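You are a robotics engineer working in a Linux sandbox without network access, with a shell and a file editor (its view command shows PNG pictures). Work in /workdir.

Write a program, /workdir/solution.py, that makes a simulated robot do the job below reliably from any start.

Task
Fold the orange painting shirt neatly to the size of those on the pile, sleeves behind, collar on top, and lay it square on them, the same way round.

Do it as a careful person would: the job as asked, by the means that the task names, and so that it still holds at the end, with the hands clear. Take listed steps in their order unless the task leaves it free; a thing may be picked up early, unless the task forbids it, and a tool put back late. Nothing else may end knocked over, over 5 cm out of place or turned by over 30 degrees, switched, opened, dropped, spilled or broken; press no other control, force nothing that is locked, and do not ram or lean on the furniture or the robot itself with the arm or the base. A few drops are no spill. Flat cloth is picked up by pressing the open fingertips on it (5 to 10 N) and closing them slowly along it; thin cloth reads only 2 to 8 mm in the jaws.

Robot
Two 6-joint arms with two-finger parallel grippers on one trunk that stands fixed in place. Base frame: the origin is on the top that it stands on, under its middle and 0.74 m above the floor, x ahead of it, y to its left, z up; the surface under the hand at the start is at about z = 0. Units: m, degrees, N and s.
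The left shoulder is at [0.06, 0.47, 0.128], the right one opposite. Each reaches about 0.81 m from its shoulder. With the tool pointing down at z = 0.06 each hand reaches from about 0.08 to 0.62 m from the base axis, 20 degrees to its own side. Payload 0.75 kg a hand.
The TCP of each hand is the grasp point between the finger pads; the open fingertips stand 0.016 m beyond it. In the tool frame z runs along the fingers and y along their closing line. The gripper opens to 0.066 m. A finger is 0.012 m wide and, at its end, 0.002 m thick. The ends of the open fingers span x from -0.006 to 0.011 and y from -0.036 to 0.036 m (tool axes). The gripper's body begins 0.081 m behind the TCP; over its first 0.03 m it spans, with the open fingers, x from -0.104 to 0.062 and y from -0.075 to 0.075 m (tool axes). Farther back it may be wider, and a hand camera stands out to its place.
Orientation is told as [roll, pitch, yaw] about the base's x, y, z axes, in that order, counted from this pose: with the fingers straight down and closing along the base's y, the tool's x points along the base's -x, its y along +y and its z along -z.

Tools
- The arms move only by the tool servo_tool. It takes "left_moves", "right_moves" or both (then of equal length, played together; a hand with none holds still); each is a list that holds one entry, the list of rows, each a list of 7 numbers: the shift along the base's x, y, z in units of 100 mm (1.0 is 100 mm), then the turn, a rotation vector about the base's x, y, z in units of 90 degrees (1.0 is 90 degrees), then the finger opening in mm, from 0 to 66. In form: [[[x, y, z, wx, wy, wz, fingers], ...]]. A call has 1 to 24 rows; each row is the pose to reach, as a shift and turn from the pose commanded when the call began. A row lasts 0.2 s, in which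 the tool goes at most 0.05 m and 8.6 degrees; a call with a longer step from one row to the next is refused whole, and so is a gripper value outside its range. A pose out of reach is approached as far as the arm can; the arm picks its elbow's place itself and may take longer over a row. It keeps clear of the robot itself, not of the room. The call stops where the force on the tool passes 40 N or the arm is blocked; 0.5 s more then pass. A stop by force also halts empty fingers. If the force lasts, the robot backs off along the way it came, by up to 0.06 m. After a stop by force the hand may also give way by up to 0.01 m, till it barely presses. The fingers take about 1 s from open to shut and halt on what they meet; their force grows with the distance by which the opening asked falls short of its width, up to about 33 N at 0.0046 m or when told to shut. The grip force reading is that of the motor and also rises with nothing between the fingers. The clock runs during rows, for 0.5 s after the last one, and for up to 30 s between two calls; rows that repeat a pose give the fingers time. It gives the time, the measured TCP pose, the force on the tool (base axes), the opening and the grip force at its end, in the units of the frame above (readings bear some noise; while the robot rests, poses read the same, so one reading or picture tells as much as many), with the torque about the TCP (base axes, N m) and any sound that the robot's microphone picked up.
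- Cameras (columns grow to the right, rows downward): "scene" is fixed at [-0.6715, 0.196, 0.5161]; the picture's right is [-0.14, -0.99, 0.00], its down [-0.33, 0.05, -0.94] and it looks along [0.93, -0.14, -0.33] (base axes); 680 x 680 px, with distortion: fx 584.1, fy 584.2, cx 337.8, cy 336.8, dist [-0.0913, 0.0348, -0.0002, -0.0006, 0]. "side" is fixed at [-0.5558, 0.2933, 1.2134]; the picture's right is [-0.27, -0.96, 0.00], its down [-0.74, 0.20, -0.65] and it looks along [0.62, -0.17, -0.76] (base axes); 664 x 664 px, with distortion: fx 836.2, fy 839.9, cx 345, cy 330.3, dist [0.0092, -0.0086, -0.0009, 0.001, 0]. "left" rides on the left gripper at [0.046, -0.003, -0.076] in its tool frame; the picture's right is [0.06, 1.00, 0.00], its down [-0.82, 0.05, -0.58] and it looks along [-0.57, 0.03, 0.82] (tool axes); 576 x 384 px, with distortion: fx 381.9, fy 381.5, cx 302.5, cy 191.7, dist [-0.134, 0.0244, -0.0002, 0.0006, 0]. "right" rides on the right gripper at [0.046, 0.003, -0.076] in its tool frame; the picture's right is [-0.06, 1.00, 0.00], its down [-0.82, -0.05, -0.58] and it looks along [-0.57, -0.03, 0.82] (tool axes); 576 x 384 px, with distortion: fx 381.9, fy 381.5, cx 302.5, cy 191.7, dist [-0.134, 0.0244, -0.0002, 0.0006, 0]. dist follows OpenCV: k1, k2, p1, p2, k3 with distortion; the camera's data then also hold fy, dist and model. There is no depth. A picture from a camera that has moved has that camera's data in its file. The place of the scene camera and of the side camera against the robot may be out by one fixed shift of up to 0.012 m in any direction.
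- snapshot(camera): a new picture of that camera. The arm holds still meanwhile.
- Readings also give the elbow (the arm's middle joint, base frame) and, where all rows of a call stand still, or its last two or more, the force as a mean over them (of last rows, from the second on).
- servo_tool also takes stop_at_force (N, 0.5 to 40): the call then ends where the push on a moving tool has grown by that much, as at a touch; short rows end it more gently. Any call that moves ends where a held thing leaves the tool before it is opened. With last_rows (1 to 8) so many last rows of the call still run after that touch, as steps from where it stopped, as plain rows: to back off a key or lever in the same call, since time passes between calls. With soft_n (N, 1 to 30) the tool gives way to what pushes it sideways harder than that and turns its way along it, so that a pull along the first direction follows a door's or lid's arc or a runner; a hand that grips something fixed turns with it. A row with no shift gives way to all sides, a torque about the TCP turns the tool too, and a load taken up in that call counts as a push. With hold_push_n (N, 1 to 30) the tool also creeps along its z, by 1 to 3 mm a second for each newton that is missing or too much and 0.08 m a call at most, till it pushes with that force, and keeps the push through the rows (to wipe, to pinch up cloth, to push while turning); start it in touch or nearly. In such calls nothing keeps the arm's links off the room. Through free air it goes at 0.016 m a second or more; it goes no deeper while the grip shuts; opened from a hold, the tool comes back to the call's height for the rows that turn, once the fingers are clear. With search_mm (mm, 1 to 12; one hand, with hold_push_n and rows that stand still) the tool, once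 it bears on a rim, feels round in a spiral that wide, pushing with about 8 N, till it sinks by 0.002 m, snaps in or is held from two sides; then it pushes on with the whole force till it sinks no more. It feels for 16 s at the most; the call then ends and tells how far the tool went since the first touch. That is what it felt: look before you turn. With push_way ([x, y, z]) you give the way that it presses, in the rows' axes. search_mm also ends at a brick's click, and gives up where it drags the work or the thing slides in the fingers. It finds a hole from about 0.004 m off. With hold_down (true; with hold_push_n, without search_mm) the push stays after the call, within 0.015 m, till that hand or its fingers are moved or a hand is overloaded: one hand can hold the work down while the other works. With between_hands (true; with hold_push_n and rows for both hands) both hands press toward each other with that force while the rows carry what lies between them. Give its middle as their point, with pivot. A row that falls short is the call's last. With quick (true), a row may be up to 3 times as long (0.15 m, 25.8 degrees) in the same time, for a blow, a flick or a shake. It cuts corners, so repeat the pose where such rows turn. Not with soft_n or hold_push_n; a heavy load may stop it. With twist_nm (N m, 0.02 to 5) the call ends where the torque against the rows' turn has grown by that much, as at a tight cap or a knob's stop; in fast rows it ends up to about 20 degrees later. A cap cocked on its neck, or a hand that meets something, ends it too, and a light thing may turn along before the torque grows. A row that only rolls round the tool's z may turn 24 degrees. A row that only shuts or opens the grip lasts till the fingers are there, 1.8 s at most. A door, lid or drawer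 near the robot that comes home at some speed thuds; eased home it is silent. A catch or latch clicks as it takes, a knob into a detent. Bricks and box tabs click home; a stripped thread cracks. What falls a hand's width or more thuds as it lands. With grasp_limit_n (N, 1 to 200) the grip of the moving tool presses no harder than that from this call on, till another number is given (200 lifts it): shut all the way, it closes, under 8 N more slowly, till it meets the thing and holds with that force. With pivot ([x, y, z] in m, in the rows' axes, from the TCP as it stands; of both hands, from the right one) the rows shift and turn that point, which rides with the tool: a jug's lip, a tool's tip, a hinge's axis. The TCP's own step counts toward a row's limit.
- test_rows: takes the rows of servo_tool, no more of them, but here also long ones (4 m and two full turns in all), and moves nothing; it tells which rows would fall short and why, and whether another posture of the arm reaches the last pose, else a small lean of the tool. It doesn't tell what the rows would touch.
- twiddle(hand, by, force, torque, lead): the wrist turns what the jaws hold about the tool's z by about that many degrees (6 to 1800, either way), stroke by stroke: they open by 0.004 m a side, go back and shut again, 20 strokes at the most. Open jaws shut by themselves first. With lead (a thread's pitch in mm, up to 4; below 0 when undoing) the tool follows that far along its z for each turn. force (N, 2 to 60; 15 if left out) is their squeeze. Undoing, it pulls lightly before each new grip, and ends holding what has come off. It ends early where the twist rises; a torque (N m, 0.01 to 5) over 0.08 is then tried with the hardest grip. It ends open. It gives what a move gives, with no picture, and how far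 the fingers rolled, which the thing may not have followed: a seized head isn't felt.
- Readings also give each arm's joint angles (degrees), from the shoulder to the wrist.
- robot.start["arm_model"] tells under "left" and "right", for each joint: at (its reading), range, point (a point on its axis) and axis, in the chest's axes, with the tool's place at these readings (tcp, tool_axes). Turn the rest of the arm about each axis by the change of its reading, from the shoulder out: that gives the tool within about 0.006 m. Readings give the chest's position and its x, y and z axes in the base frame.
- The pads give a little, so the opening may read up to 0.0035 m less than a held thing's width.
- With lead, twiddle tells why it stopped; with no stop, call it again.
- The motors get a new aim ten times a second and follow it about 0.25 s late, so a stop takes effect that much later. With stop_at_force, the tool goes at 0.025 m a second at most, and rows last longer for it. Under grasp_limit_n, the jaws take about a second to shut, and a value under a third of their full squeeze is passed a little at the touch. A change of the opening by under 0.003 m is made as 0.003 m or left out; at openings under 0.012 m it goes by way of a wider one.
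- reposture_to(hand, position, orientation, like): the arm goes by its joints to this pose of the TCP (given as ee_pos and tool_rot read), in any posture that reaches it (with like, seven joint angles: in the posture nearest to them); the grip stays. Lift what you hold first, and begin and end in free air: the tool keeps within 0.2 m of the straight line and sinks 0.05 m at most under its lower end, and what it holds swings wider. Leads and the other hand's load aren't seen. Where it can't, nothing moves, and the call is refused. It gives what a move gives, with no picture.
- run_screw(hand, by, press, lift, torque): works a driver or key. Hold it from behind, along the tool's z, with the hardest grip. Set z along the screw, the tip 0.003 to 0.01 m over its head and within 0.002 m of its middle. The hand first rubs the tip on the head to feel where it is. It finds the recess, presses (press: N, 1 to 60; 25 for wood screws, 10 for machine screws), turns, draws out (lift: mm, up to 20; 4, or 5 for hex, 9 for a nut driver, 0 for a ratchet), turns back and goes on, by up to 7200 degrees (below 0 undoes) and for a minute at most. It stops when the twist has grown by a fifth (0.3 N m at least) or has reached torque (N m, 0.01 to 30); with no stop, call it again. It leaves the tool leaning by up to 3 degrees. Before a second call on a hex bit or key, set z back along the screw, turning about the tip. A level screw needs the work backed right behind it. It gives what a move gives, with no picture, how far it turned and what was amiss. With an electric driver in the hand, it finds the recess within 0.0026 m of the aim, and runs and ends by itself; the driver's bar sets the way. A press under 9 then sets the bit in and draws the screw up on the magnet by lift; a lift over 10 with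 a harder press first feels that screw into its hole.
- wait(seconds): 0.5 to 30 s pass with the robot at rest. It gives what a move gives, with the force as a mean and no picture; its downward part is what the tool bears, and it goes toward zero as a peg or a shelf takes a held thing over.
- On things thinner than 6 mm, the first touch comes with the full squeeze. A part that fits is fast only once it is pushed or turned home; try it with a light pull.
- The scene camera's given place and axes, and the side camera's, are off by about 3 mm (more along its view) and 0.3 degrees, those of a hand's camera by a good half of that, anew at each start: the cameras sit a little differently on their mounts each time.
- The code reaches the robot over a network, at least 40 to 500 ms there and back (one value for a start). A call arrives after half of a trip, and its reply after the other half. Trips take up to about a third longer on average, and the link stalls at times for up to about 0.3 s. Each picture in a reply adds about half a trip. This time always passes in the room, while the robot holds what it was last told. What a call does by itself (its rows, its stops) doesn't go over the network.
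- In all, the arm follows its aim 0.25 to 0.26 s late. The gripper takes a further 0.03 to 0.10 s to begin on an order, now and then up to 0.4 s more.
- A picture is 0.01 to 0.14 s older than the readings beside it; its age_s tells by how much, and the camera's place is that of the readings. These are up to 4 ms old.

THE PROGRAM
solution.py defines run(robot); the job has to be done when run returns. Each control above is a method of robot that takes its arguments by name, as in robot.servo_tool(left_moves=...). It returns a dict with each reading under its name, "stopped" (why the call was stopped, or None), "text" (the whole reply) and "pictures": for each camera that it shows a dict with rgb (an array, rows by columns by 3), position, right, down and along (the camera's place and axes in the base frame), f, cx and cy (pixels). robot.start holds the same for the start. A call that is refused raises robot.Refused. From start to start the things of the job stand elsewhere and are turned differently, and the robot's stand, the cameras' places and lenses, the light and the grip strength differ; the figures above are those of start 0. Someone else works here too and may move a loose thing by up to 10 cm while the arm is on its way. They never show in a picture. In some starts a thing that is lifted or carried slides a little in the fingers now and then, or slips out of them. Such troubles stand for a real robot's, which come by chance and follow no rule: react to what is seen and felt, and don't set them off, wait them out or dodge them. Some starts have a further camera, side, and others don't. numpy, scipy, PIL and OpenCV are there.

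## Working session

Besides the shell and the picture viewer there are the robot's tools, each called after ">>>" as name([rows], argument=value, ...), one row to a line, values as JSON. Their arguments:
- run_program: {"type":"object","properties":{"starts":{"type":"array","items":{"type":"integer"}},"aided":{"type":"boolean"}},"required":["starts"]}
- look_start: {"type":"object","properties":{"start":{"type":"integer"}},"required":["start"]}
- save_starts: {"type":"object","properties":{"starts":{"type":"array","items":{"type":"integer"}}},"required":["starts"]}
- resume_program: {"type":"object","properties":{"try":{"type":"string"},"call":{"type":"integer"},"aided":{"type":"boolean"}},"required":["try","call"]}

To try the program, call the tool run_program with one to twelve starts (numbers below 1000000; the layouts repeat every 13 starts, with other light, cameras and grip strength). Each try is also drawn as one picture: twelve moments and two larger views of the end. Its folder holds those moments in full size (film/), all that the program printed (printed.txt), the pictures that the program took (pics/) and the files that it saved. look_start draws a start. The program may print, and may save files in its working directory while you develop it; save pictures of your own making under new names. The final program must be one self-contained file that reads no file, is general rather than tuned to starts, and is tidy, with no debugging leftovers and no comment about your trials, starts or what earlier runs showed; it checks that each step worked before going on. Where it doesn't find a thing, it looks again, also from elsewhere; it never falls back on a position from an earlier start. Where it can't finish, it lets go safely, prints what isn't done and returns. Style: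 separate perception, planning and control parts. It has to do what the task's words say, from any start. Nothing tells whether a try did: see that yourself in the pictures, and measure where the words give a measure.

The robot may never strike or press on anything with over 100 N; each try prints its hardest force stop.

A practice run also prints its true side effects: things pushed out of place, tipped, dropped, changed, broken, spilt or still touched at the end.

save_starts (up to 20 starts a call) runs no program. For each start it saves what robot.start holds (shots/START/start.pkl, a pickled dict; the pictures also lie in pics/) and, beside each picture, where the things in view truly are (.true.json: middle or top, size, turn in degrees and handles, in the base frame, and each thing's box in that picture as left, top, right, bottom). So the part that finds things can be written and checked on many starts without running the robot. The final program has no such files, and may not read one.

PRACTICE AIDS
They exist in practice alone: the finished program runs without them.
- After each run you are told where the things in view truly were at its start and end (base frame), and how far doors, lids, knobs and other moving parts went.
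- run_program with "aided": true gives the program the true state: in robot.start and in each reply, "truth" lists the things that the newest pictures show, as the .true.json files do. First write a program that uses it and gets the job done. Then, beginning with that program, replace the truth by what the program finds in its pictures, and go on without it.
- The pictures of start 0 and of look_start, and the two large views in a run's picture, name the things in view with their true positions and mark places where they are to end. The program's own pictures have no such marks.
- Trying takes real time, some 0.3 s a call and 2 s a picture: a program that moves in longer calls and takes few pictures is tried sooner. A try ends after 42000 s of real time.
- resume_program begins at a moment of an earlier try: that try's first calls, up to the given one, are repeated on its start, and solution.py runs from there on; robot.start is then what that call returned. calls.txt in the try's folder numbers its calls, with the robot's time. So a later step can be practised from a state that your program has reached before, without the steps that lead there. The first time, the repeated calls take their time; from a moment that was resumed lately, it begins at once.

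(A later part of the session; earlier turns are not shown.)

```bash
cd /workdir && cat src/27_folds.py src/30_control.py
```

```text
# ======================================================================================
# Planning: folding the shirt and stacking it
# ======================================================================================

WIPE = 0.03
TOE_IN = 0.2
CORNER_INSET = 0.024
# How far from its shoulder a hand can pinch with its fingers upright, lay cloth down and carry it.
PINCH_REACH, LAY_REACH, CARRY_REACH = 0.62, 0.77, 0.775
# A folded shirt's upper and lower halves are together this long; the rest goes into its round crease.
BOTH_HALVES = 0.403
# The way of the collar over the lower half: how far before its end, and how high.
FOLDING_ARC = ((0.2, 0.135), (0.09, 0.12), (0, 0.02))


def side_fold(lie, sign, width):
    """The line about which one side is folded in. The strip tapers, so that its hem end hides under the chest."""
    ends = lie.place((np.array([[0, -0.01], [0.42, -0.004]]) + [0, width / 2 + FOLD_LOSS]) * [1, sign])
    return Frame(ends.mean(0), bearing(ends[1] - ends[0]) + sign * np.pi / 2)


def plan_side_fold(bench, room, sight, lie, sign, fold):
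    """Both hands carry a sleeve and a hem corner over a fold line, low enough to leave the rest of the cloth lying."""
    grips, _ = side_grips(sight, lie, sign)
    reach, landing = fold.beyond(grips) - [0.009, 0.005], np.array([0.018, 0.014])
    arc = ((0, 0, 0, 3), (0.5, 0.5, 0.014, 1), (1, 0.8, 0.012, 1), (1.5, 0.5, landing + 0.004, 1), (2, 0, landing, 3))
    waypoints = [waypoint(at_height(grips - (travel * reach)[:, None] * fold.ahead, rise * reach + lift),
                          fold.angle + np.pi / 2, firmness) for travel, rise, lift, firmness in arc]
    outcome = np.where(fold.beyond(lie.place(PATTERN))[:, None] > 0, fold.origin, lie.place(PATTERN))
    return Move(room, [bench.folder, bench.stacker], waypoints, outcome, wipe=-WIPE * fold.ahead)


def plan_lengthwise(room, frame, stages, wipe, outcome):
    """Both hands pinch an end of the cloth side by side and go through stages: their two places in the frame, a shift
    along it and a height."""
    firmness = np.r_[3, np.ones(len(stages) - 2), 3]
    waypoints = [waypoint(at_height(frame.to_table(places + [shift, 0]), height), frame.angle + np.pi / 2, firm)
                 for (places, shift, height), firm in zip(stages, firmness)]
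    toe_in = TOE_IN + 3 * max(0.13 - np.ptp(stages[0][0][:, 1]), 0)
    return cheapest(lambda *hands: Move(room, hands, waypoints, frame.to_table(outcome), wipe=wipe * frame.ahead,
                                        toe_in=toe_in), itertools.permutations(HANDS))


def stations_within(hand, strip, lanes, reach):
    """The stations of the strip at which a hand has one of the lanes within this reach."""
    stations = np.arange(-0.4, 0.7, 0.002)
    spans = norm(strip.places(stations[:, None], lanes) - SHOULDER[hand][:2]).min(1)
    return stations[spans <= max(reach, spans.min())]


def collar_grips(oblong):
    return np.column_stack([oblong.tips[:, 0] - 0.018, oblong.collar_lane + np.array([0.056, -0.056])])


def plan_towing(bench, room, strip):
    """Draw the strip by its hem, over the pile if need be, until both hands can reach its collar."""
    lanes = strip.lanes(0.02, CORNER_INSET)
    grips = np.column_stack([strip.limits(lanes)[0] + BITE / 2, lanes])
    tow = np.clip(strip.length - 0.008 - stations_within(bench.stacker, strip, lanes, PINCH_REACH).max(),
                  0.05, -stations_within(bench.folder, strip, lanes, LAY_REACH).min())
    landing = bench.pile.height + 0.026 if bench.pile.distance(strip.places(-tow, lanes)).min() < 0.06 else LOW
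    stages = [(grips, 0, 0), (grips, 0.016, 0.08), (grips, 0.036 - tow, 0.09), (grips, 0.006 - tow, landing)]
    return plan_lengthwise(room, strip.frame, stages, -0.02, strip.corners() - [tow, 0])


def plan_half_fold(bench, room, strip):
    """Draw the strip off the pile by its collar, then fold that over its hem, which brings the chest on top."""
    grips = collar_grips(strip)
    abreast, lanes = grips - [grips[:, 0].mean(), 0], grips[:, 1]
    stations = np.arange(-0.1, strip.length, 0.002)
    crowded = bench.pile.distance(strip.places(stations[:, None], np.linspace(-0.07, 0.07, 5))).min(1) < 0.03
    clear = stations[crowded].max(initial=stations[0]) + 0.03

    def plan(reach):
        travel, farthest = 2 * bench.pile.length - 0.057, stations_within(bench.stacker, strip, lanes, reach).max()
        # Lifting the collar higher draws the strip on as well, where the reach runs out.
        gain = np.clip(clear + travel - farthest, 0, 0.045)
        turn_back, height = min(clear + travel - gain, farthest), 0.12 + 1.4 * gain
        end = turn_back + gain - travel
        stages = [(grips, 0, 0), (grips, 0.044, 0.06), *[(abreast, turn_back, height)] * 2,
                  *[(abreast * [-1, 1], end + before, rise) for before, rise in FOLDING_ARC]]
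        outcome = box([end - 0.02, -strip.width / 2], [end + 0.21, strip.width / 2])
        return plan_lengthwise(room, strip.frame, stages, -WIPE, outcome)

    return first_possible(plan, zip(CARRY_REACH - np.arange(0, 0.08, 0.02)), 4)


def plan_refolding(bench, room, packet):
    """Peel the upper half of the folded shirt back by its collar and lay it down again, true and to length."""
    grips = collar_grips(packet)
    room_ahead = bench.pile.distance(packet.frame.to_table(packet.tips)).min() - 0.005
    ends = Frame([min(-2 * packet.excess(bench.pile), room_ahead), 0], -packet.skew / packet.length).to_table(grips)
    stages = [(grips, 0, 0), *[(grips, -before, rise) for before, rise in FOLDING_ARC[1::-1]],
              *[(ends, -before, rise) for before, rise in FOLDING_ARC]]
    return plan_lengthwise(room, packet.frame, stages, WIPE, packet.corners())


def place_on_pile(pile, packet):
    """The frame in which the folded shirt lies square on the pile."""
    return Frame(pile.frame.to_table([(pile.length - packet.length) / 2 - pile.tail, 0]), pile.frame.angle)


def plan_carrying(bench, room, packet, source, target):
    """Both hands take the folded shirt by its sides, where they hold its hem too, from one frame to another."""
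    hands = [bench.folder, bench.stacker]
    signs = np.sign(bench.side * bench.pile.frame.ahead[0]) * np.array([1, -1])
    station = min(BOTH_HALVES - packet.length - 0.025, packet.length - 0.06)
    held = np.column_stack([[station] * 2, signs * (packet.width / 2 - 0.022)])
    grips, ends = source.to_table(held), target.to_table(held)
    floors = [(bench.pile.height + 0.004) * (bench.pile.distance(points.mean(0)) < 0) for points in (grips, ends)]
    laying = laying_path(ends, held[:, 0], target.ahead, 0.015, floors[1] + 0.012)
    before, after = wrap(bearing(np.array([grips[0] - grips[1], ends[0] - ends[1]])) - bench.side * np.pi / 2)
    waypoints = lift_and_lay(at_height(grips, floors[0] + 0.004), source.angle, after - before, laying, 0.5,
                             ((0.05, 0.4), (0.15, 0.9), (0.45, 1), (0.75, 1)))
    return Move(room, hands, waypoints, target.to_table(packet.corners()), opening=0.05, parting=0.026,
                wipe=0.02 * signs[:, None] * across(target.ahead), toe_in=TOE_IN)


# ======================================================================================
# Control: moving the arms, pinching and letting go
# ======================================================================================

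OPEN = 66.0
JOINT_FRICTION = np.radians([0.1, 0.42, 0.42, 0.15, 0.15, 0.1])
# Sag of each joint by the lever of the elbow, of the wrist and of the tool (radians per metre).
JOINT_SAG = np.radians([[0, 0, 0], [1.22, 1.63, 1.5], [0, 1.55, 0.6], [0, 0, 2.4], [0, 0, 1.5], [0, 0, 0]])


def sag(hand, q):
    """How far the soft joints give under the arm's weight."""
    def heights(q):
        elbow, tcp, axes = arm_chain(hand, q)
        tool = TOOL_LENGTH * axes[..., 2, 2]
        return np.stack([elbow[..., 2], tcp[..., 2] - tool, tool], -1)

    levers = (heights(q[..., None, :] + 1e-4 * np.eye(6)) - heights(q)[..., None, :]) / 1e-4
    return -(JOINT_SAG * levers).sum(-1)


class Arms:
    """Both arms, driven by true joint angles: reading errors, sag and friction are made up for here."""

    def __init__(self, robot):
        self.robot = robot
        self.reply = robot.start
        self.room = Room()
        self.errors = {hand: np.zeros(9) for hand in HANDS}
        self.opening = {hand: OPEN for hand in HANDS}
        self.posture, self.order, self.drift = {}, {}, {}
        for hand in HANDS:
            self.catch_up(hand)

    def read_joints(self, hand):
        axes = Rotation.from_euler("xyz", self.reply[f"{hand}_tool_rot"], degrees=True).as_matrix() @ TOOL_DOWN
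        return joints_for(hand, np.array(self.reply[f"{hand}_ee_pos"]), axes)[0]

    def catch_up(self, hand):
        """Take the arm's aim from its readings, as at the start or after a call that was cut short."""
        q = self.read_joints(hand)
        self.posture[hand] = q + self.errors[hand][:6]
        self.order[hand] = tool_pose(hand, q - sag(hand, q))
        self.drift[hand] = np.zeros(6)

    def set_errors(self, errors):
        for hand in HANDS:
            self.posture[hand] = self.posture[hand] + (errors[hand] - self.errors[hand])[:6]
        self.errors = errors

    def tip(self, hand, measured=False):
        """The lower edge of the fingertips, as aimed at or as measured."""
        q = self.read_joints(hand) + self.errors[hand][:6] if measured else self.posture[hand]
        tcp, axes = tool_pose(hand, q)
        return tcp - tcp_at(np.zeros(3), axes)

    def holds(self, hand):
        return self.opening[hand] == 0 and self.reply[f"{hand}_grip_width"] > 0.0007

    def view(self, camera):
        view = View(self.robot.snapshot(camera=camera)["pictures"][camera])
        if camera in HANDS:
            view.ride_on(camera, self.read_joints(camera))
            view.correct(self.errors[camera])
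        return view

    def orders_for(self, hand, track):
        """The poses to ask for so that the arm truly follows the track."""
        aims, before = [], self.posture[hand]
        for q in track:
            self.drift[hand] = np.clip(self.drift[hand] + (q - before) / np.radians(0.6), -1, 1)
            aims.append(q + JOINT_FRICTION * self.drift[hand])
            before = q
        return tool_pose(hand, np.array(aims) - sag(hand, track) - self.errors[hand][:6])

    def play(self, tracks, openings=None, quick=False):
        """Follow tracks of joint angles, a row each; rows that are too long for one step are split."""
        count = len(next(iter(tracks.values())))
        tracks = {hand: np.vstack([self.posture[hand], track]) for hand, track in tracks.items()}
        longest, widest = (0.135, np.radians(23.5)) if quick else (0.0425, np.radians(7.2))
        parts = np.ones(count)
        for hand, track in tracks.items():
            tcp, axes = tool_pose(hand, track)
            parts = np.max([parts, norm(np.diff(tcp, axis=0)) / longest,
                            norm(turn_between(axes[:-1], axes[1:])) / widest], 0)
        times = np.concatenate([i + np.arange(1, n + 1) / n for i, n in enumerate(np.ceil(parts).astype(int))])
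        grips = {hand: np.broadcast_to((openings or {}).get(hand, self.opening[hand]), count) for hand in tracks}
        for chunk in np.array_split(times, np.ceil(len(times) / 24)):
            self.send({hand: np.stack([np.interp(chunk, np.arange(count + 1), joint) for joint in track.T], -1)
                       for hand, track in tracks.items()},
                      {hand: grips[hand][np.ceil(chunk - 1e-9).astype(int) - 1] for hand in tracks}, quick)

    def send(self, tracks, openings, quick):
        moves = {}
        for hand, track in tracks.items():
            tcp, axes = self.orders_for(hand, track)
            origin, origin_axes = self.order[hand]
            steps = norm(np.diff(np.vstack([origin, tcp]), axis=0))
            turns = norm(turn_between(np.concatenate([[origin_axes], axes[:-1]]), axes))
            quick = bool(quick or steps.max() > 0.0498 or turns.max() > np.radians(8.5))
            moves[f"{hand}_moves"] = [np.column_stack(
                [10 * (tcp - origin), turn_between(origin_axes, axes) / (np.pi / 2), openings[hand]]).tolist()]
            self.posture[hand], self.order[hand] = track[-1], (tcp[-1], axes[-1])
            self.opening[hand] = float(openings[hand][-1])
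        self.servo(list(tracks), **moves, **({"quick": True} if quick else {}))
        if any(self.opening[hand] == 0 and not self.holds(hand) for hand in tracks):
            raise Trouble("the cloth slipped out of the fingers")

    def servo(self, hands, **arguments):
        try:
            self.reply = self.robot.servo_tool(**arguments)
            astray = any(norm(self.tip(hand, True) - self.tip(hand)) > 0.035 for hand in hands)
            fault = self.reply["stopped"] or ((astray or "out of reach" in self.reply["text"]) and "it fell short")
        except self.robot.Refused as refusal:
            fault = str(refusal)
        if fault:
            for hand in hands:
                self.catch_up(hand)
            raise Trouble(f"a move was cut short ({fault})")

    def go(self, postures, openings=None):
        """Move through free air."""
        fixed = [hand for hand in HANDS if self.opening[hand] == 0 and hand not in postures]
        rows = free_route(self.posture, {**self.posture, **postures}, self.room, fixed)
        moving = [hand for hand in HANDS if hand in postures or np.abs(rows[hand] - self.posture[hand]).max() > 1e-6]
        self.play({hand: np.vstack([rows[hand], rows[hand][-1]]) for hand in moving}, openings, quick=True)

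    def take_up(self, postures, opening=OPEN):
        """Go to these postures with empty hands; an arm that has none is parked."""
        goal = {hand: np.r_[PARKED[:5], self.posture[hand][5]] for hand in HANDS}
        goal = {hand: q for hand, q in goal.items()
                if np.abs(q - self.posture[hand]).max() > 1e-3 or self.opening[hand] != OPEN}
        if goal or postures:
            self.go({**goal, **postures}, {hand: opening if hand in postures else OPEN for hand in HANDS})

    def anchor(self, hand):
        """Tell the robot the hand's order outright, since presses and stops shift it by amounts known only roughly."""
        tcp, axes = self.order[hand]
        try:
            self.reply = self.robot.reposture_to(
                hand=hand, position=tcp.tolist(), like=self.reply[f"{hand}_joint angles"],
                orientation=Rotation.from_matrix(axes @ TOOL_DOWN).as_euler("xyz", degrees=True).tolist())
        except self.robot.Refused:
            self.catch_up(hand)

    def pinch(self, hands, push):
        """Press the open fingertips on the cloth with this force (N) and shut them."""
        heights = {hand: self.tip(hand, True)[2] for hand in hands}
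        moves = {f"{hand}_moves": [[[0, 0, 0, 0, 0, 0, opening] for opening in [self.opening[hand]] * 8 + [0]]]
                 for hand in hands}
        self.opening.update(dict.fromkeys(hands, 0.0))
        self.servo(hands, **moves, hold_push_n=push, push_way=[0, 0, -1])
        for hand in hands:
            tcp, axes = self.order[hand]
            self.order[hand] = tcp + (self.tip(hand, True)[2] - heights[hand] - 0.001) * UP, axes

    def carry_out(self, move, push):
        """Pinch the cloth, carry it along the move's tracks, let go and draw back. False if a pinch missed."""
        def play(rows, openings):
            self.play({hand: track[rows] for hand, track in move.tracks.items()}, dict.fromkeys(move.tracks, openings))

        self.take_up({hand: track[0] for hand, track in move.tracks.items()}, move.opening)
        for hand in move.tracks:
            self.anchor(hand)
        play(np.r_[1:move.pinch + 1], move.opening)
        self.pinch(list(move.tracks), push)
        if not all(self.holds(hand) for hand in move.tracks):
            play(np.r_[move.pinch:-1:-1], move.opening)
            return False
        rows = np.r_[move.pinch + 1:move.release + 1, move.release, move.release:move.count]
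        play(rows, np.where(np.arange(len(rows)) <= move.release - move.pinch, 0, move.parting))
        return True

    def lead(self, hand, places):
        """Move one hand's fingertips on from where they are, through these places."""
        stroke = Stroke(hand, trace([waypoint(np.array([place]), 0, 0) for place in [self.tip(hand), *places]])[:, 0])
        tracks, _ = plan_strokes({hand: stroke}, self.room, self.posture)
        self.play({hand: tracks[hand][1:]})

    def open(self, hands, opening):
        self.play({hand: self.posture[hand][None] for hand in hands}, dict.fromkeys(hands, opening))

    def drop(self, hand):
        """Open a hand where it stands, whatever else has failed."""
        self.opening[hand] = OPEN
        with contextlib.suppress(Trouble):
            self.servo([hand], **{f"{hand}_moves": [[[0, 0, 0, 0, 0, 0, OPEN]]]})
```

```bash
cd /workdir && cat src/40_job.py; cat dev/hooks.py dev/x6.py dev/build.sh
```

```text
# ======================================================================================
# The job: look, act and check, step by step
# ======================================================================================

MOST_ATTEMPTS, MOST_MOVES = 15, 60


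class Job:
    def __init__(self, robot):
        self.arms = Arms(robot)
        self.bench = None
        self.cameras = {hand: self.arms.view(hand) for hand in HANDS}
        self.lookouts = {hand: Lookouts(view, self.arms.room) for hand, view in self.cameras.items()}
        self.sight = self.expected = None
        self.moves = self.misses = 0
        self.stacked = False

    def ease(self):
        """By how much (m) the checks' own margins are given up as the work drags on."""
        return 0.004 * np.clip((self.moves - 12) / 24, 0, 1)

    def view_of(self, points, used, hands=HANDS):
        """A picture of as many of the points as one camera can see, from another posture than those used."""
        points = points.reshape(-1, 3)
        points = points[::len(points) // 300 + 1]
        offers = {hand: self.lookouts[hand].best(points, self.arms.posture[hand], used.get(hand, [])) for hand in hands}
        hand = max(offers, key=lambda hand: offers[hand][0])
        used.setdefault(hand, []).append(offers[hand][1])
        self.arms.take_up({hand: offers[hand][1]})
        return self.arms.view(hand)

    def search_pile(self):
        used = {}
        for spot in ([0.22, 0.25], [0.22, 0.25], [0.1, 0.2], [0.35, 0.3], [0.3, 0.1], [0.35, 0.45]):
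            for hand in HANDS:
                area = np.multiply(spot, [1, SIDE[hand]]) + lattice([-0.2, -0.17], [0.2, 0.17], 0.03)
                pile = find_pile([self.view_of(at_height(area, 0), used, [hand])], USUAL_PILE_HEIGHT)
                if pile:
                    return pile
        raise Trouble("the pile of folded shirts was not found")

    def calibrate(self):
        """Find the errors of the arms' readings on the pile's print; gives the views taken and the print's place."""
        for seed in range(4):
            flower = at_height(self.search_pile().frame.origin, USUAL_PILE_HEIGHT)
            postures = [calibration_postures(self.cameras[hand], flower, self.arms.room, seed) for hand in HANDS]
            views = []
            for pair in zip(*postures):
                self.arms.take_up(dict(zip(HANDS, pair)))
                views += [self.arms.view(hand) for hand in HANDS]
            errors, flower, agreeing = fit_joint_errors(views, flower)
            if all(sum(view.hand == hand for view in agreeing) >= 6 - (seed > 0) for hand in HANDS):
                self.arms.set_errors(errors)
                return agreeing, flower
        raise Trouble("the views of the pile do not agree")

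    def settle_in(self):
        """Get to know the arms, the pile and the table."""
        views, flower = self.calibrate()
        for x, hand in itertools.product((-0.1, 0.5), HANDS):
            area = np.array([x, 0.2 * SIDE[hand]]) + lattice([-0.18, -0.08], [0.18, 0.08], 0.02)
            views.append(self.view_of(at_height(area, 0), {}, [hand]))
        self.bench = Bench(find_pile(views, flower[2], flower[:2]) or self.search_pile(), find_table_ends(views))
        self.arms.room = Room(*self.bench.walls)
        self.expected = box([0.05, 0], [0.35, 0.35 * self.bench.side])

    def chest_on(self, corners, height, near):
        """The chest of the folded shirt that lies about there, or None; and the view that shows it."""
        used, depth = {}, depth_inside(polygon_mask(corners))
        for margin in (0.025, 0.08, 0.14):
            view = self.view_of(at_height(MAP_XY[depth > -margin], height), used, [self.bench.stacker])
            chest = find_chest(view, height, near)
            if chest:
                break
        return chest, view

    def check_pile(self):
        """Look whether the pile has moved. False if its top is not to be seen."""
        pile = self.bench.pile
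        chest, _ = self.chest_on(pile.corners(), pile.height, pile.frame.origin)
        pile.frame = chest or pile.frame
        return chest is not None

    def survey(self, height):
        """Take pictures until the whole silhouette of the shirt is known, or the whole table is seen."""
        self.sight, used = Sight(self.bench, height), {}
        wanted = (depth_inside(polygon_mask(hull(self.expected))) > -0.02) & self.sight.ground
        for _ in range(7):
            self.sight.add(self.view_of(at_height(MAP_XY[wanted if wanted.any() else self.sight.ground], height), used))
            wanted = self.sight.gaps()
            if wanted.sum() < 25:
                break
        if self.sight.cloth is not None:
            self.expected = self.sight.outline
        return self.sight

    def look(self, height=0.008):
        if self.survey(height).share() < 0.15:
            raise Trouble("the shirt is not where it was left")
        return self.sight

    def act(self, move):
        """Carry out a move. False if a pinch missed, which leaves the cloth as it lay; the next one presses harder."""
        if move is None:
            raise Trouble("the shirt is out of reach")
        self.moves += 1
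        done = self.arms.carry_out(move, min(7 + 3 * self.misses, 13))
        self.misses = 0 if done else self.misses + 1
        if done:
            self.expected = move.outcome
        return done

    def insist(self, plan):
        """Carry out what plan makes of the newest sight of the shirt, looking again after a missed pinch."""
        for _ in range(3):
            if self.act(plan(self.sight)):
                return
            self.look(self.sight.height)
        raise Trouble("the fingers got no hold on the cloth")

    def let_go(self):
        """Put down what the hands still hold on the free half of the table, and lift them clear."""
        arms, bench = self.arms, self.bench
        holding = [hand for hand in HANDS if arms.holds(hand)]
        for hand in sorted(HANDS, key=lambda hand: (hand in holding, bool(bench) and hand == bench.folder)):
            tip = arms.tip(hand)
            try:
                if hand in holding and arms.opening[OTHER[hand]] > 0 and tip[2] > 0.05:
                    arms.go({OTHER[hand]: PARKED})
                    spot, top = np.array([0.25, bench.side * (0.28 if hand == bench.folder else 0.15)]), max(tip[2], 0.3)
                    arms.lead(hand, [at_height(spot * [1, 0.2], top), at_height(spot, 0.05)])
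                arms.open([hand], max(arms.opening[hand], 30))
                if arms.tip(hand)[2] < 0.12:
                    arms.lead(hand, [at_height(arms.tip(hand), 0.13)])
            except Trouble:
                arms.drop(hand)

    def spread(self):
        """Work the shirt open until it lies flat on its front; gives how it lies."""
        unfolding = Unfolding(self.bench, self.arms.room)
        while self.moves < MOST_MOVES:
            covered = self.stacked or not self.check_pile()
            sight, self.stacked = self.survey(0.004), False
            if covered and sight.share() < 0.1:
                self.stacked = not self.act(plan_clearing(self.bench, self.arms.room)) and self.misses < 3
                continue
            if sight.cloth is None:
                raise Trouble("the shirt was not found")
            lie = fit_flat(sight)
            if is_flat(sight, lie, self.ease()) and not sight.shows_print():
                return lie
            stage, move = unfolding.choose(sight, lie)
            if self.act(move):
                unfolding.note(stage, move)
        raise Trouble("the shirt would not lie flat")

    def fold_sides(self, lie):
        """Fold both sides with their sleeves onto the back; gives the heading of the strip that this makes."""
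        bench = self.bench
        for sign in np.sign(lie.frame.ahead[1]) * np.array([-1, 1]):
            fold = side_fold(lie, sign, bench.pile.width)
            self.insist(lambda sight: plan_side_fold(bench, self.arms.room, sight, lie, sign, fold))
            lie = Lie(lie.frame, lie.folds + [fold], lie.strain).refined(self.look()).refined(self.sight)
            if not is_flat(self.sight, lie, 0.004 + self.ease()):
                raise Trouble("a side did not stay folded in")
        strip = Oblong(self.sight, lie.frame.angle)
        if abs(strip.width - bench.pile.width + 0.004) > 0.019 + self.ease() or strip.bulge > 0.02:
            raise Trouble("the sides are not folded to the pile's width")
        return strip.frame.angle

    def fold_in_half(self, angle):
        """Fold the collar end of the strip over its hem; gives the lane that the collar had in the strip."""
        bench, room = self.bench, self.arms.room
        self.check_pile()
        self.insist(lambda sight: plan_towing(bench, room, Oblong(sight, angle)))
        strip = Oblong(self.look(), angle)
        if abs(strip.width - bench.pile.width) > 0.03 or abs(wrap(strip.frame.angle - angle)) > 0.25:
            raise Trouble("the sides came open")
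        self.insist(lambda sight: plan_half_fold(bench, room, Oblong(sight, angle)))
        return strip.collar_lane

    def square_up(self, strip_lane):
        """Inspect the folded shirt on the table and set its upper half right if need be; gives the packet."""
        pile = self.bench.pile
        for attempt in range(3):
            self.check_pile()
            rim = hull(self.look(PACKET_HEIGHT / 2).outline)
            chest, _ = self.chest_on(rim, PACKET_HEIGHT, rim[np.argmax(pile.distance(rim))])
            packet = chest and Packet(self.sight, chest, strip_lane)
            if not (packet and packet.is_sound(pile, self.ease())):
                break
            last = attempt == 2 or not packet.collar_free
            if packet.is_square(pile, self.ease() + 0.003 * last):
                return packet
            if last:
                break
            self.act(plan_refolding(self.bench, self.arms.room, packet))
        raise Trouble("the shirt is not folded like the others")

    def stack(self, strip_lane):
        """Lay the folded shirt on the pile; if it comes to lie askew, take it down and lay it again."""
        bench, room, pile = self.bench, self.arms.room, self.bench.pile
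        for _ in range(4):
            packet = self.square_up(strip_lane)
            target = place_on_pile(pile, packet)
            self.stacked = True
            if self.act(plan_carrying(bench, room, packet, packet.frame, target)):
                chest, view = self.chest_on(pile.corners(), pile.height + PACKET_HEIGHT, pile.frame.origin)
                if chest is None:
                    raise Trouble("the shirt came open on the pile")
                lying = packet.frame_with(chest)
                gaps = pile.frame.to_local(lying.to_table(packet.corners())) - pile.frame.to_local(pile.corners())
                if max(np.abs(gaps).max(), overhang(view, pile)) < 0.023 + self.ease():
                    return
                if not self.act(plan_carrying(bench, room, packet, lying, packet.frame)):
                    break
            self.stacked = False
        raise Trouble("the shirt does not lie square on the pile")


def run(robot):
    job = Job(robot)
    for _ in range(MOST_ATTEMPTS):
        try:
            if job.bench is None:
                job.settle_in()
            job.stack(job.fold_in_half(job.fold_sides(job.spread())))
            fault = None
        except (Trouble, ValueError, IndexError) as trouble:
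            fault = trouble
            job.let_go()
        if fault is None or job.moves >= MOST_MOVES:
            break
    with contextlib.suppress(Trouble):
        job.arms.take_up({})
    print(f"Not done: the shirt is not folded and on the pile, as {fault}." if fault else "The shirt lies on the pile.")

# ---------------- dev hooks
import pickle, time, os, re, traceback
np.set_printoptions(precision=4, suppress=True, linewidth=220)
class Dev:
    calls=0; truth=None; state={}; f=None; t0=time.time()
def log(*a):
    if Dev.f is None: Dev.f=open('log.txt','a')
    print(*a,file=Dev.f,flush=True)
def shirt_truth():
    return next((t for t in Dev.truth or [] if 'painting' in t['name']),None)
def start_no(): return int(re.search(r'start(\d+)',os.getcwd()).group(1))
class Proxy:
    def __init__(s,r): s.r=r; s.start=r.start; s.Refused=r.Refused; Dev.truth=r.start.get('truth')
    def __getattr__(s,n):
        def f(**k):
            o=getattr(s.r,n)(**k); Dev.calls+=1
            if o.get('truth') and any('painting' in t['name'] for t in o['truth']): Dev.truth=o['truth']
            return o
        return f
def save_state(arms):
    d={k:v for k,v in arms.__dict__.items() if k not in('robot','room')}; d['room']=dict(arms.room.__dict__)
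    pickle.dump((d,Dev.state),open(f'd/st{Dev.calls:03d}.pkl','wb'))
def load_arms(robot,path):
    d,Dev.state=pickle.load(open(path,'rb')); a=Arms.__new__(Arms); a.__dict__.update(d); a.room=Room(); a.room.__dict__.update(d['room']); a.robot=robot
    Dev.calls=int(re.search(r'st(\d+)\.pkl',path).group(1)); return a
_send,_view=Arms.send,Arms.view
def send(self,tracks,openings,quick):
    try: _send(self,tracks,openings,quick)
    finally:
        o=self.reply
        x=[l for l in o['text'].split('\n') if not l.startswith(('left_','right_','clock','chest','left joints','right joints'))]
        for h in tracks:
            log(f"#{Dev.calls} t={o['clock']:.1f} r={time.time()-Dev.t0:.0f} {h[0]} n={len(tracks[h])}{'q' if quick else ''} tip",self.tip(h).round(3),'err',((self.tip(h,True)-self.tip(h))*1e3).round(1),'q',np.degrees(self.posture[h]).round().astype(int),'F',o[h+'_wrist_force'],'w',round(o[h+'_grip_width']*1e3,1),o[h+'_finger_force'],o['stopped'] or '',x or '')
        save_state(self)
def view(self,camera):
    v=_view(self,camera); d=dict(v.__dict__); d['rgb']=cv2.imencode('.png',v.rgb)[1]; d['truth']=Dev.truth
    pickle.dump(d,open(f'd/v{Dev.calls:03d}_{camera}.pkl','wb')); t=shirt_truth(); v.no=Dev.calls
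    log(f'#{Dev.calls} view {camera}',*([t['own_corners'],t['neck'],t['lies_open'],t['top_z'],'C',t['corners']] if t else []))
    if hasattr(self,'mount'): save_state(self)
    return v
Arms.send,Arms.view=send,view
def show(rgb,name,marks=(),polys=()):
    a=cv2.resize(rgb,None,fx=2,fy=2,interpolation=cv2.INTER_LINEAR)
    for p in polys: cv2.polylines(a,[np.int32(to_cells(p)[:,::-1]*2+1)],True,(0,255,0),1)
    for m in marks: cv2.circle(a,tuple(np.int32(to_cells(m)[::-1]*2+1).tolist()),4,(0,255,255),-1)
    cv2.imwrite(f'm{Dev.calls:03d}_{name}.jpg',a[::-1,::-1,::-1])
def lie_polys(lie):
    m=lie.depth(MAP_XY)>0
    P=lie.place(around(PATTERN,.004))
    for f in lie.folds: P=np.where(f.beyond(P)[:,None]>0,f.mirror(P),P)
    return [P]
def draw(rgb,marks=(),polys=(),cloth=None,half=.33,z=2):
    a=cv2.resize(rgb,None,fx=z,fy=z,interpolation=cv2.INTER_LINEAR)
    for p in polys: cv2.polylines(a,[np.int32(to_cells(p)[:,::-1]*z+z/2)],True,(0,255,0),1)
    for m in marks: cv2.circle(a,tuple(np.int32(to_cells(m)[::-1]*z+z/2).tolist()),4,(0,255,255),-1)
    if cloth is not None:
        P=MAP_XY[cloth]; c=np.int32(to_cells((P.min(0)+P.max(0))/2)*z); n=int(half/CELL*z)
        a=np.pad(a,((n,n),(n,n),(0,0)))[c[0]:c[0]+2*n,c[1]:c[1]+2*n]
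    return np.ascontiguousarray(a[::-1,::-1,::-1])
os.makedirs('d',exist_ok=True) if 'runs' in os.getcwd() else None

def VAR(name,options,salt=0):
    """balanced choice by start number"""
    import zlib
    k=STARTS.index(start_no()) if start_no() in STARTS else start_no()%12
    p=np.random.default_rng(zlib.crc32(name.encode())+salt).permutation(12); v=options[p[k]%len(options)]; log('VAR',name,v); return v
STARTS=[]; LIMIT=5400
class TimeUp(Exception): pass
def note(sight,name,lie=None,marks=(),polys=()):
    cv2.imwrite(f'm{Dev.calls:03d}_{name}.jpg',draw(sight.rgb,marks,(lie_polys(lie) if lie else [])+list(polys),sight.cloth))
    if lie: log('LIE',name,'misfit',round(lie.misfit(sight)*1e3,1),'lack',round(lie.lack(sight).max()*1e3),lie.frame.origin,round(np.degrees(lie.frame.angle)),'strain',lie.strain.round(3),'folds',len(lie.folds),'print',sight.petals.sum())
_look,_act,_co,_settle,_lg=Job.survey,Job.act,Arms.carry_out,Job.settle_in,Job.let_go
def look(self,*a,**k):
    s=_look(self,*a,**k); Dev.state.update(bench=self.bench,expected=self.expected,moves=self.moves); save_state(self.arms)
    pickle.dump(([v.no for v in s.views],s.height,pack_bench(self.bench)),open(f'd/look{Dev.calls:03d}.pkl','wb')); return s
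def pack_bench(b): p=b.pile; return {**b.__dict__,'pile':(p.frame.origin,p.frame.angle,p.height,p.tail,p.width)}
def unpack_bench(d):
    b=Bench.__new__(Bench); b.__dict__.update(d); p=d['pile']; b.pile=Pile(Frame(*p[:2]),*p[2:]); return b
def save_state(arms):
    d={k:v for k,v in arms.__dict__.items() if k not in('robot','room')}; d['room']=dict(arms.room.__dict__)
    st=dict(Dev.state)
    if 'bench' in st: st['bench']=pack_bench(st['bench'])
    pickle.dump((d,st),open(f'd/st{Dev.calls:03d}.pkl','wb'))
_mi=Move.__init__
def mi(self,*a,**k):
    self.name=[f.name for f in traceback.extract_stack() if f.name.startswith('plan_')][0][5:]; self.waypoints=a[2]
    try: _mi(self,*a,**k)
    except Trouble as e: log('noplan',self.name,e); raise
Move.__init__=mi
def co(self,move,*a):
    if time.time()-Dev.t0>LIMIT: raise TimeUp()
    log('MOVE',move.name,round(move.cost,2),move.count,'from',move.waypoints[0][:,:3].round(3).tolist(),'to',move.waypoints[-1][:,:3].round(3).tolist(),a)
    r=_co(self,move,*a); log('held',r); Dev.last=move; return r
Arms.carry_out=co
def settle(self):
    _settle(self); b=self.bench; p=b.pile
    log('BENCH',b.back,b.front,b.walls,b.folder,p.corners().mean(0),np.degrees(p.frame.angle),p.height,p.tail,p.width,{h:np.degrees(e[:6]).round(1) for h,e in self.arms.errors.items()})
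def lg(self): log('LETGO',traceback.format_exc().split('\n')[-2]); _lg(self)
Job.survey,Job.settle_in,Job.let_go=look,settle,lg
_pc=posture_costs
def posture_costs(hand,stroke,room,other):
    c,q=_pc(hand,stroke,room,other); bad=np.nonzero(~np.isfinite(c).any((1,2)))[0]
    if len(bad): log('blocked',hand,type(other).__name__,bad,stroke.points[bad[0]].round(3))
    return c,q

_ch=Unfolding.choose
def ch(self,sight,lie):
    F=find_flanks(sight); t=shirt_truth()
    def err(f):
        if not t: return -1
        C=np.array(t['own_corners'])[:,:2]; return round(1e3*min(max(norm(f.hem-C[i]),norm(f.cuff-C[j])) for i,j in((0,3),(1,2))))
    log('STATE',self.stage,'misfit',round(lie.misfit(sight)*1e3,1),'lack',round(lie.lack(sight).max()*1e3),'share',round(sight.share(),2),'print',sight.petals.sum(),'flanks',[(round(f.doubt*1e3),err(f)) for f in F[:3]])
    marks=[];name='none'
    try:
        r=_ch(self,sight,lie)
        if r[1]: marks=r[1].waypoints[0][:,:2]; name=r[1].name[:4]
        return r
    finally:
        if 'runs' in os.getcwd(): note(sight,name+(f'{F[0].doubt*1e3:.0f}' if F else ''),None,marks,lie_polys(lie) if lie.misfit(sight)<.02 else [])
Unfolding.choose=ch
_pi=Arms.pinch
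def pi(self,hands,*a):
    try: _pi(self,hands,*a)
    finally:
        o=self.reply
        for h in hands: log(f"#{Dev.calls} t={o['clock']:.1f} PINCH {h[0]}",self.tip(h,True).round(4),'aim',self.tip(h).round(4),'F',o[h+'_wrist_force'],'w',round(o[h+'_grip_width']*1e3,1),o[h+'_finger_force'],o['stopped'] or '')
Arms.pinch=pi
def resumed(robot,run,n):
    job=Job.__new__(Job); job.arms=load_arms(Proxy(robot),f'/workdir/runs/{run:03d}_start{start_no()}/d/st{n:03d}.pkl')
    job.bench=unpack_bench(Dev.state['bench']); Dev.state['bench']=job.bench; job.expected=Dev.state['expected']; job.misses=0; job.moves=Dev.state.get('moves',0); job.stacked=False
    job.cameras={h:job.arms.view(h) for h in HANDS}; job.lookouts={h:Lookouts(v,Room()) for h,v in job.cameras.items()}
    return job
def closeup(v,c,ang,h,name):
    cv2.imwrite(f'm{Dev.calls:03d}_{name}.jpg',v.sample(at_height(Frame(c,ang).to_table(lattice([-.17,-.17],[.17,.17],.0006)),h))[::-1,::-1,::-1])
def oblique(job,c,h,name):
    arms=job.arms
    for hand in HANDS:
        P=at_height(c,h); places=P+.27*unit(at_height(heading(np.arange(24)*np.pi/12),.6))
        q,pl,_=camera_postures(job.cameras[hand],places,unit(P-places),arms.room)
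        pair={hand:q,OTHER[hand]:PARKED}; ok=(gap_between_arms(pair['left'],pair['right'])>.05)&((arm_balls(hand,q)[...,2]-BALL_RADII).min(-1)>.095)
        if not ok.any(): continue
        q=q[ok]; arms.take_up({hand:q[np.argmin(np.abs(q[:,5])+np.abs(q[:,3]))]}); cv2.imwrite(f'm{Dev.calls+1:03d}_{name}.jpg',arms.view(hand).rgb[...,::-1])

_isf=is_flat
def is_flat(sight,lie,ease=0):
    r=_isf(sight,lie,ease)
    if (r or lie.folds) and 'runs' in os.getcwd():
        note(sight,('side' if lie.folds else 'flat')+('' if r else 'BAD'),lie); log('halfwidths',[(-f.beyond(lie.place([[0,0],[.42,0]]))-FOLD_LOSS).round(3) for f in lie.folds])
    return r
def od(o): return f'{o.frame.origin.round(3)} {np.degrees(wrap(o.frame.angle)):.1f} L {o.length:.3f} W {o.width:.3f} bulge {o.bulge:.3f} tips {o.tips.ravel()} widths {np.diff(o.limits([.02,o.length/2,o.length-.05],1),axis=0)[0]}'
_pt,_ph,_il,_oh,_st=plan_towing,plan_half_fold,Packet.is_sound,overhang,Job.stack
def plan_towing(b,r,s): log('STRIP',od(s)); return _pt(b,r,s)
def plan_half_fold(b,r,s):
    log('TOWED',od(s))
    if 'runs' in os.getcwd(): note(s.sight,'towed',polys=[s.frame.to_table(s.corners())])
    return _ph(b,r,s)
def il(s,pile,ease):
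    r=_il(s,pile,ease); Dev.packet=s; t=shirt_truth()
    log('PACKET',r,s.is_square(pile,ease),od(s),'flower',s.frame.to_local(s.chest.origin),'ang',np.degrees(wrap(s.chest.angle-s.frame.angle)).round(1),f'skew {s.skew:.3f} stray {s.stray:.3f} gap {pile.distance(s.frame.to_table(s.tips)).min():.3f}',t and s.frame.to_local(np.array(t['own_corners'])[:2,:2]).ravel())
    if 'runs' in os.getcwd(): closeup(s.sight.views[0],s.frame.to_table([.115,0]),s.frame.angle,.018,('packet' if r else 'BAD')+f'{s.length*1e3:.0f}s{s.skew*1e3:.0f}')
    return r
Packet.is_sound=il
def overhang(v,pile):
    r=_oh(v,pile); c=find_chest(v,pile.height+PACKET_HEIGHT,pile.frame.origin); f=Dev.packet.frame_with(c); T=place_on_pile(pile,Dev.packet)
    log('TOP overhang',round(r,3),'shift',T.to_local(f.to_table([.11,0]))-[.11,0],'turn',np.degrees(wrap(f.angle-T.angle)).round(1),'gaps',np.abs(pile.frame.to_local(f.to_table(Dev.packet.corners()))-pile.frame.to_local(pile.corners())).max().round(3))
    closeup(v,pile.corners().mean(0),pile.frame.angle,pile.height+.02,'piled'); return r
_run=run
def run(robot):
    try: _run(Proxy(robot))
    except TimeUp: print('dev time limit')
LIMIT=9000
_stack=Job.stack
def stack(self,*a):
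    _stack(self,*a); pile=self.bench.pile
    try: oblique(self,pile.corners().mean(0),pile.height+.02,'ob')
    except Trouble: pass
Job.stack=stack
#!/bin/bash
cd /workdir
if [ $# = 0 ]; then cat src/*.py > solution.py; else cat src/*.py dev/hooks.py "$@" > solution.py; fi
cat src/*.py dev/hooks.py > dev/lib.py
python3 -m py_compile solution.py && echo built; date
```

```bash
cd /workdir; ls runs | sed 's/_start.*//' | sort | uniq -c
```

```text
      1 002
      1 003
      4 005
      8 006
     12 007
      3 008
     12 009
      1 010
      1 011
      1 012
      1 013
      1 014
      1 015
      1 016
     12 017
      1 018
      2 019
     12 020
```

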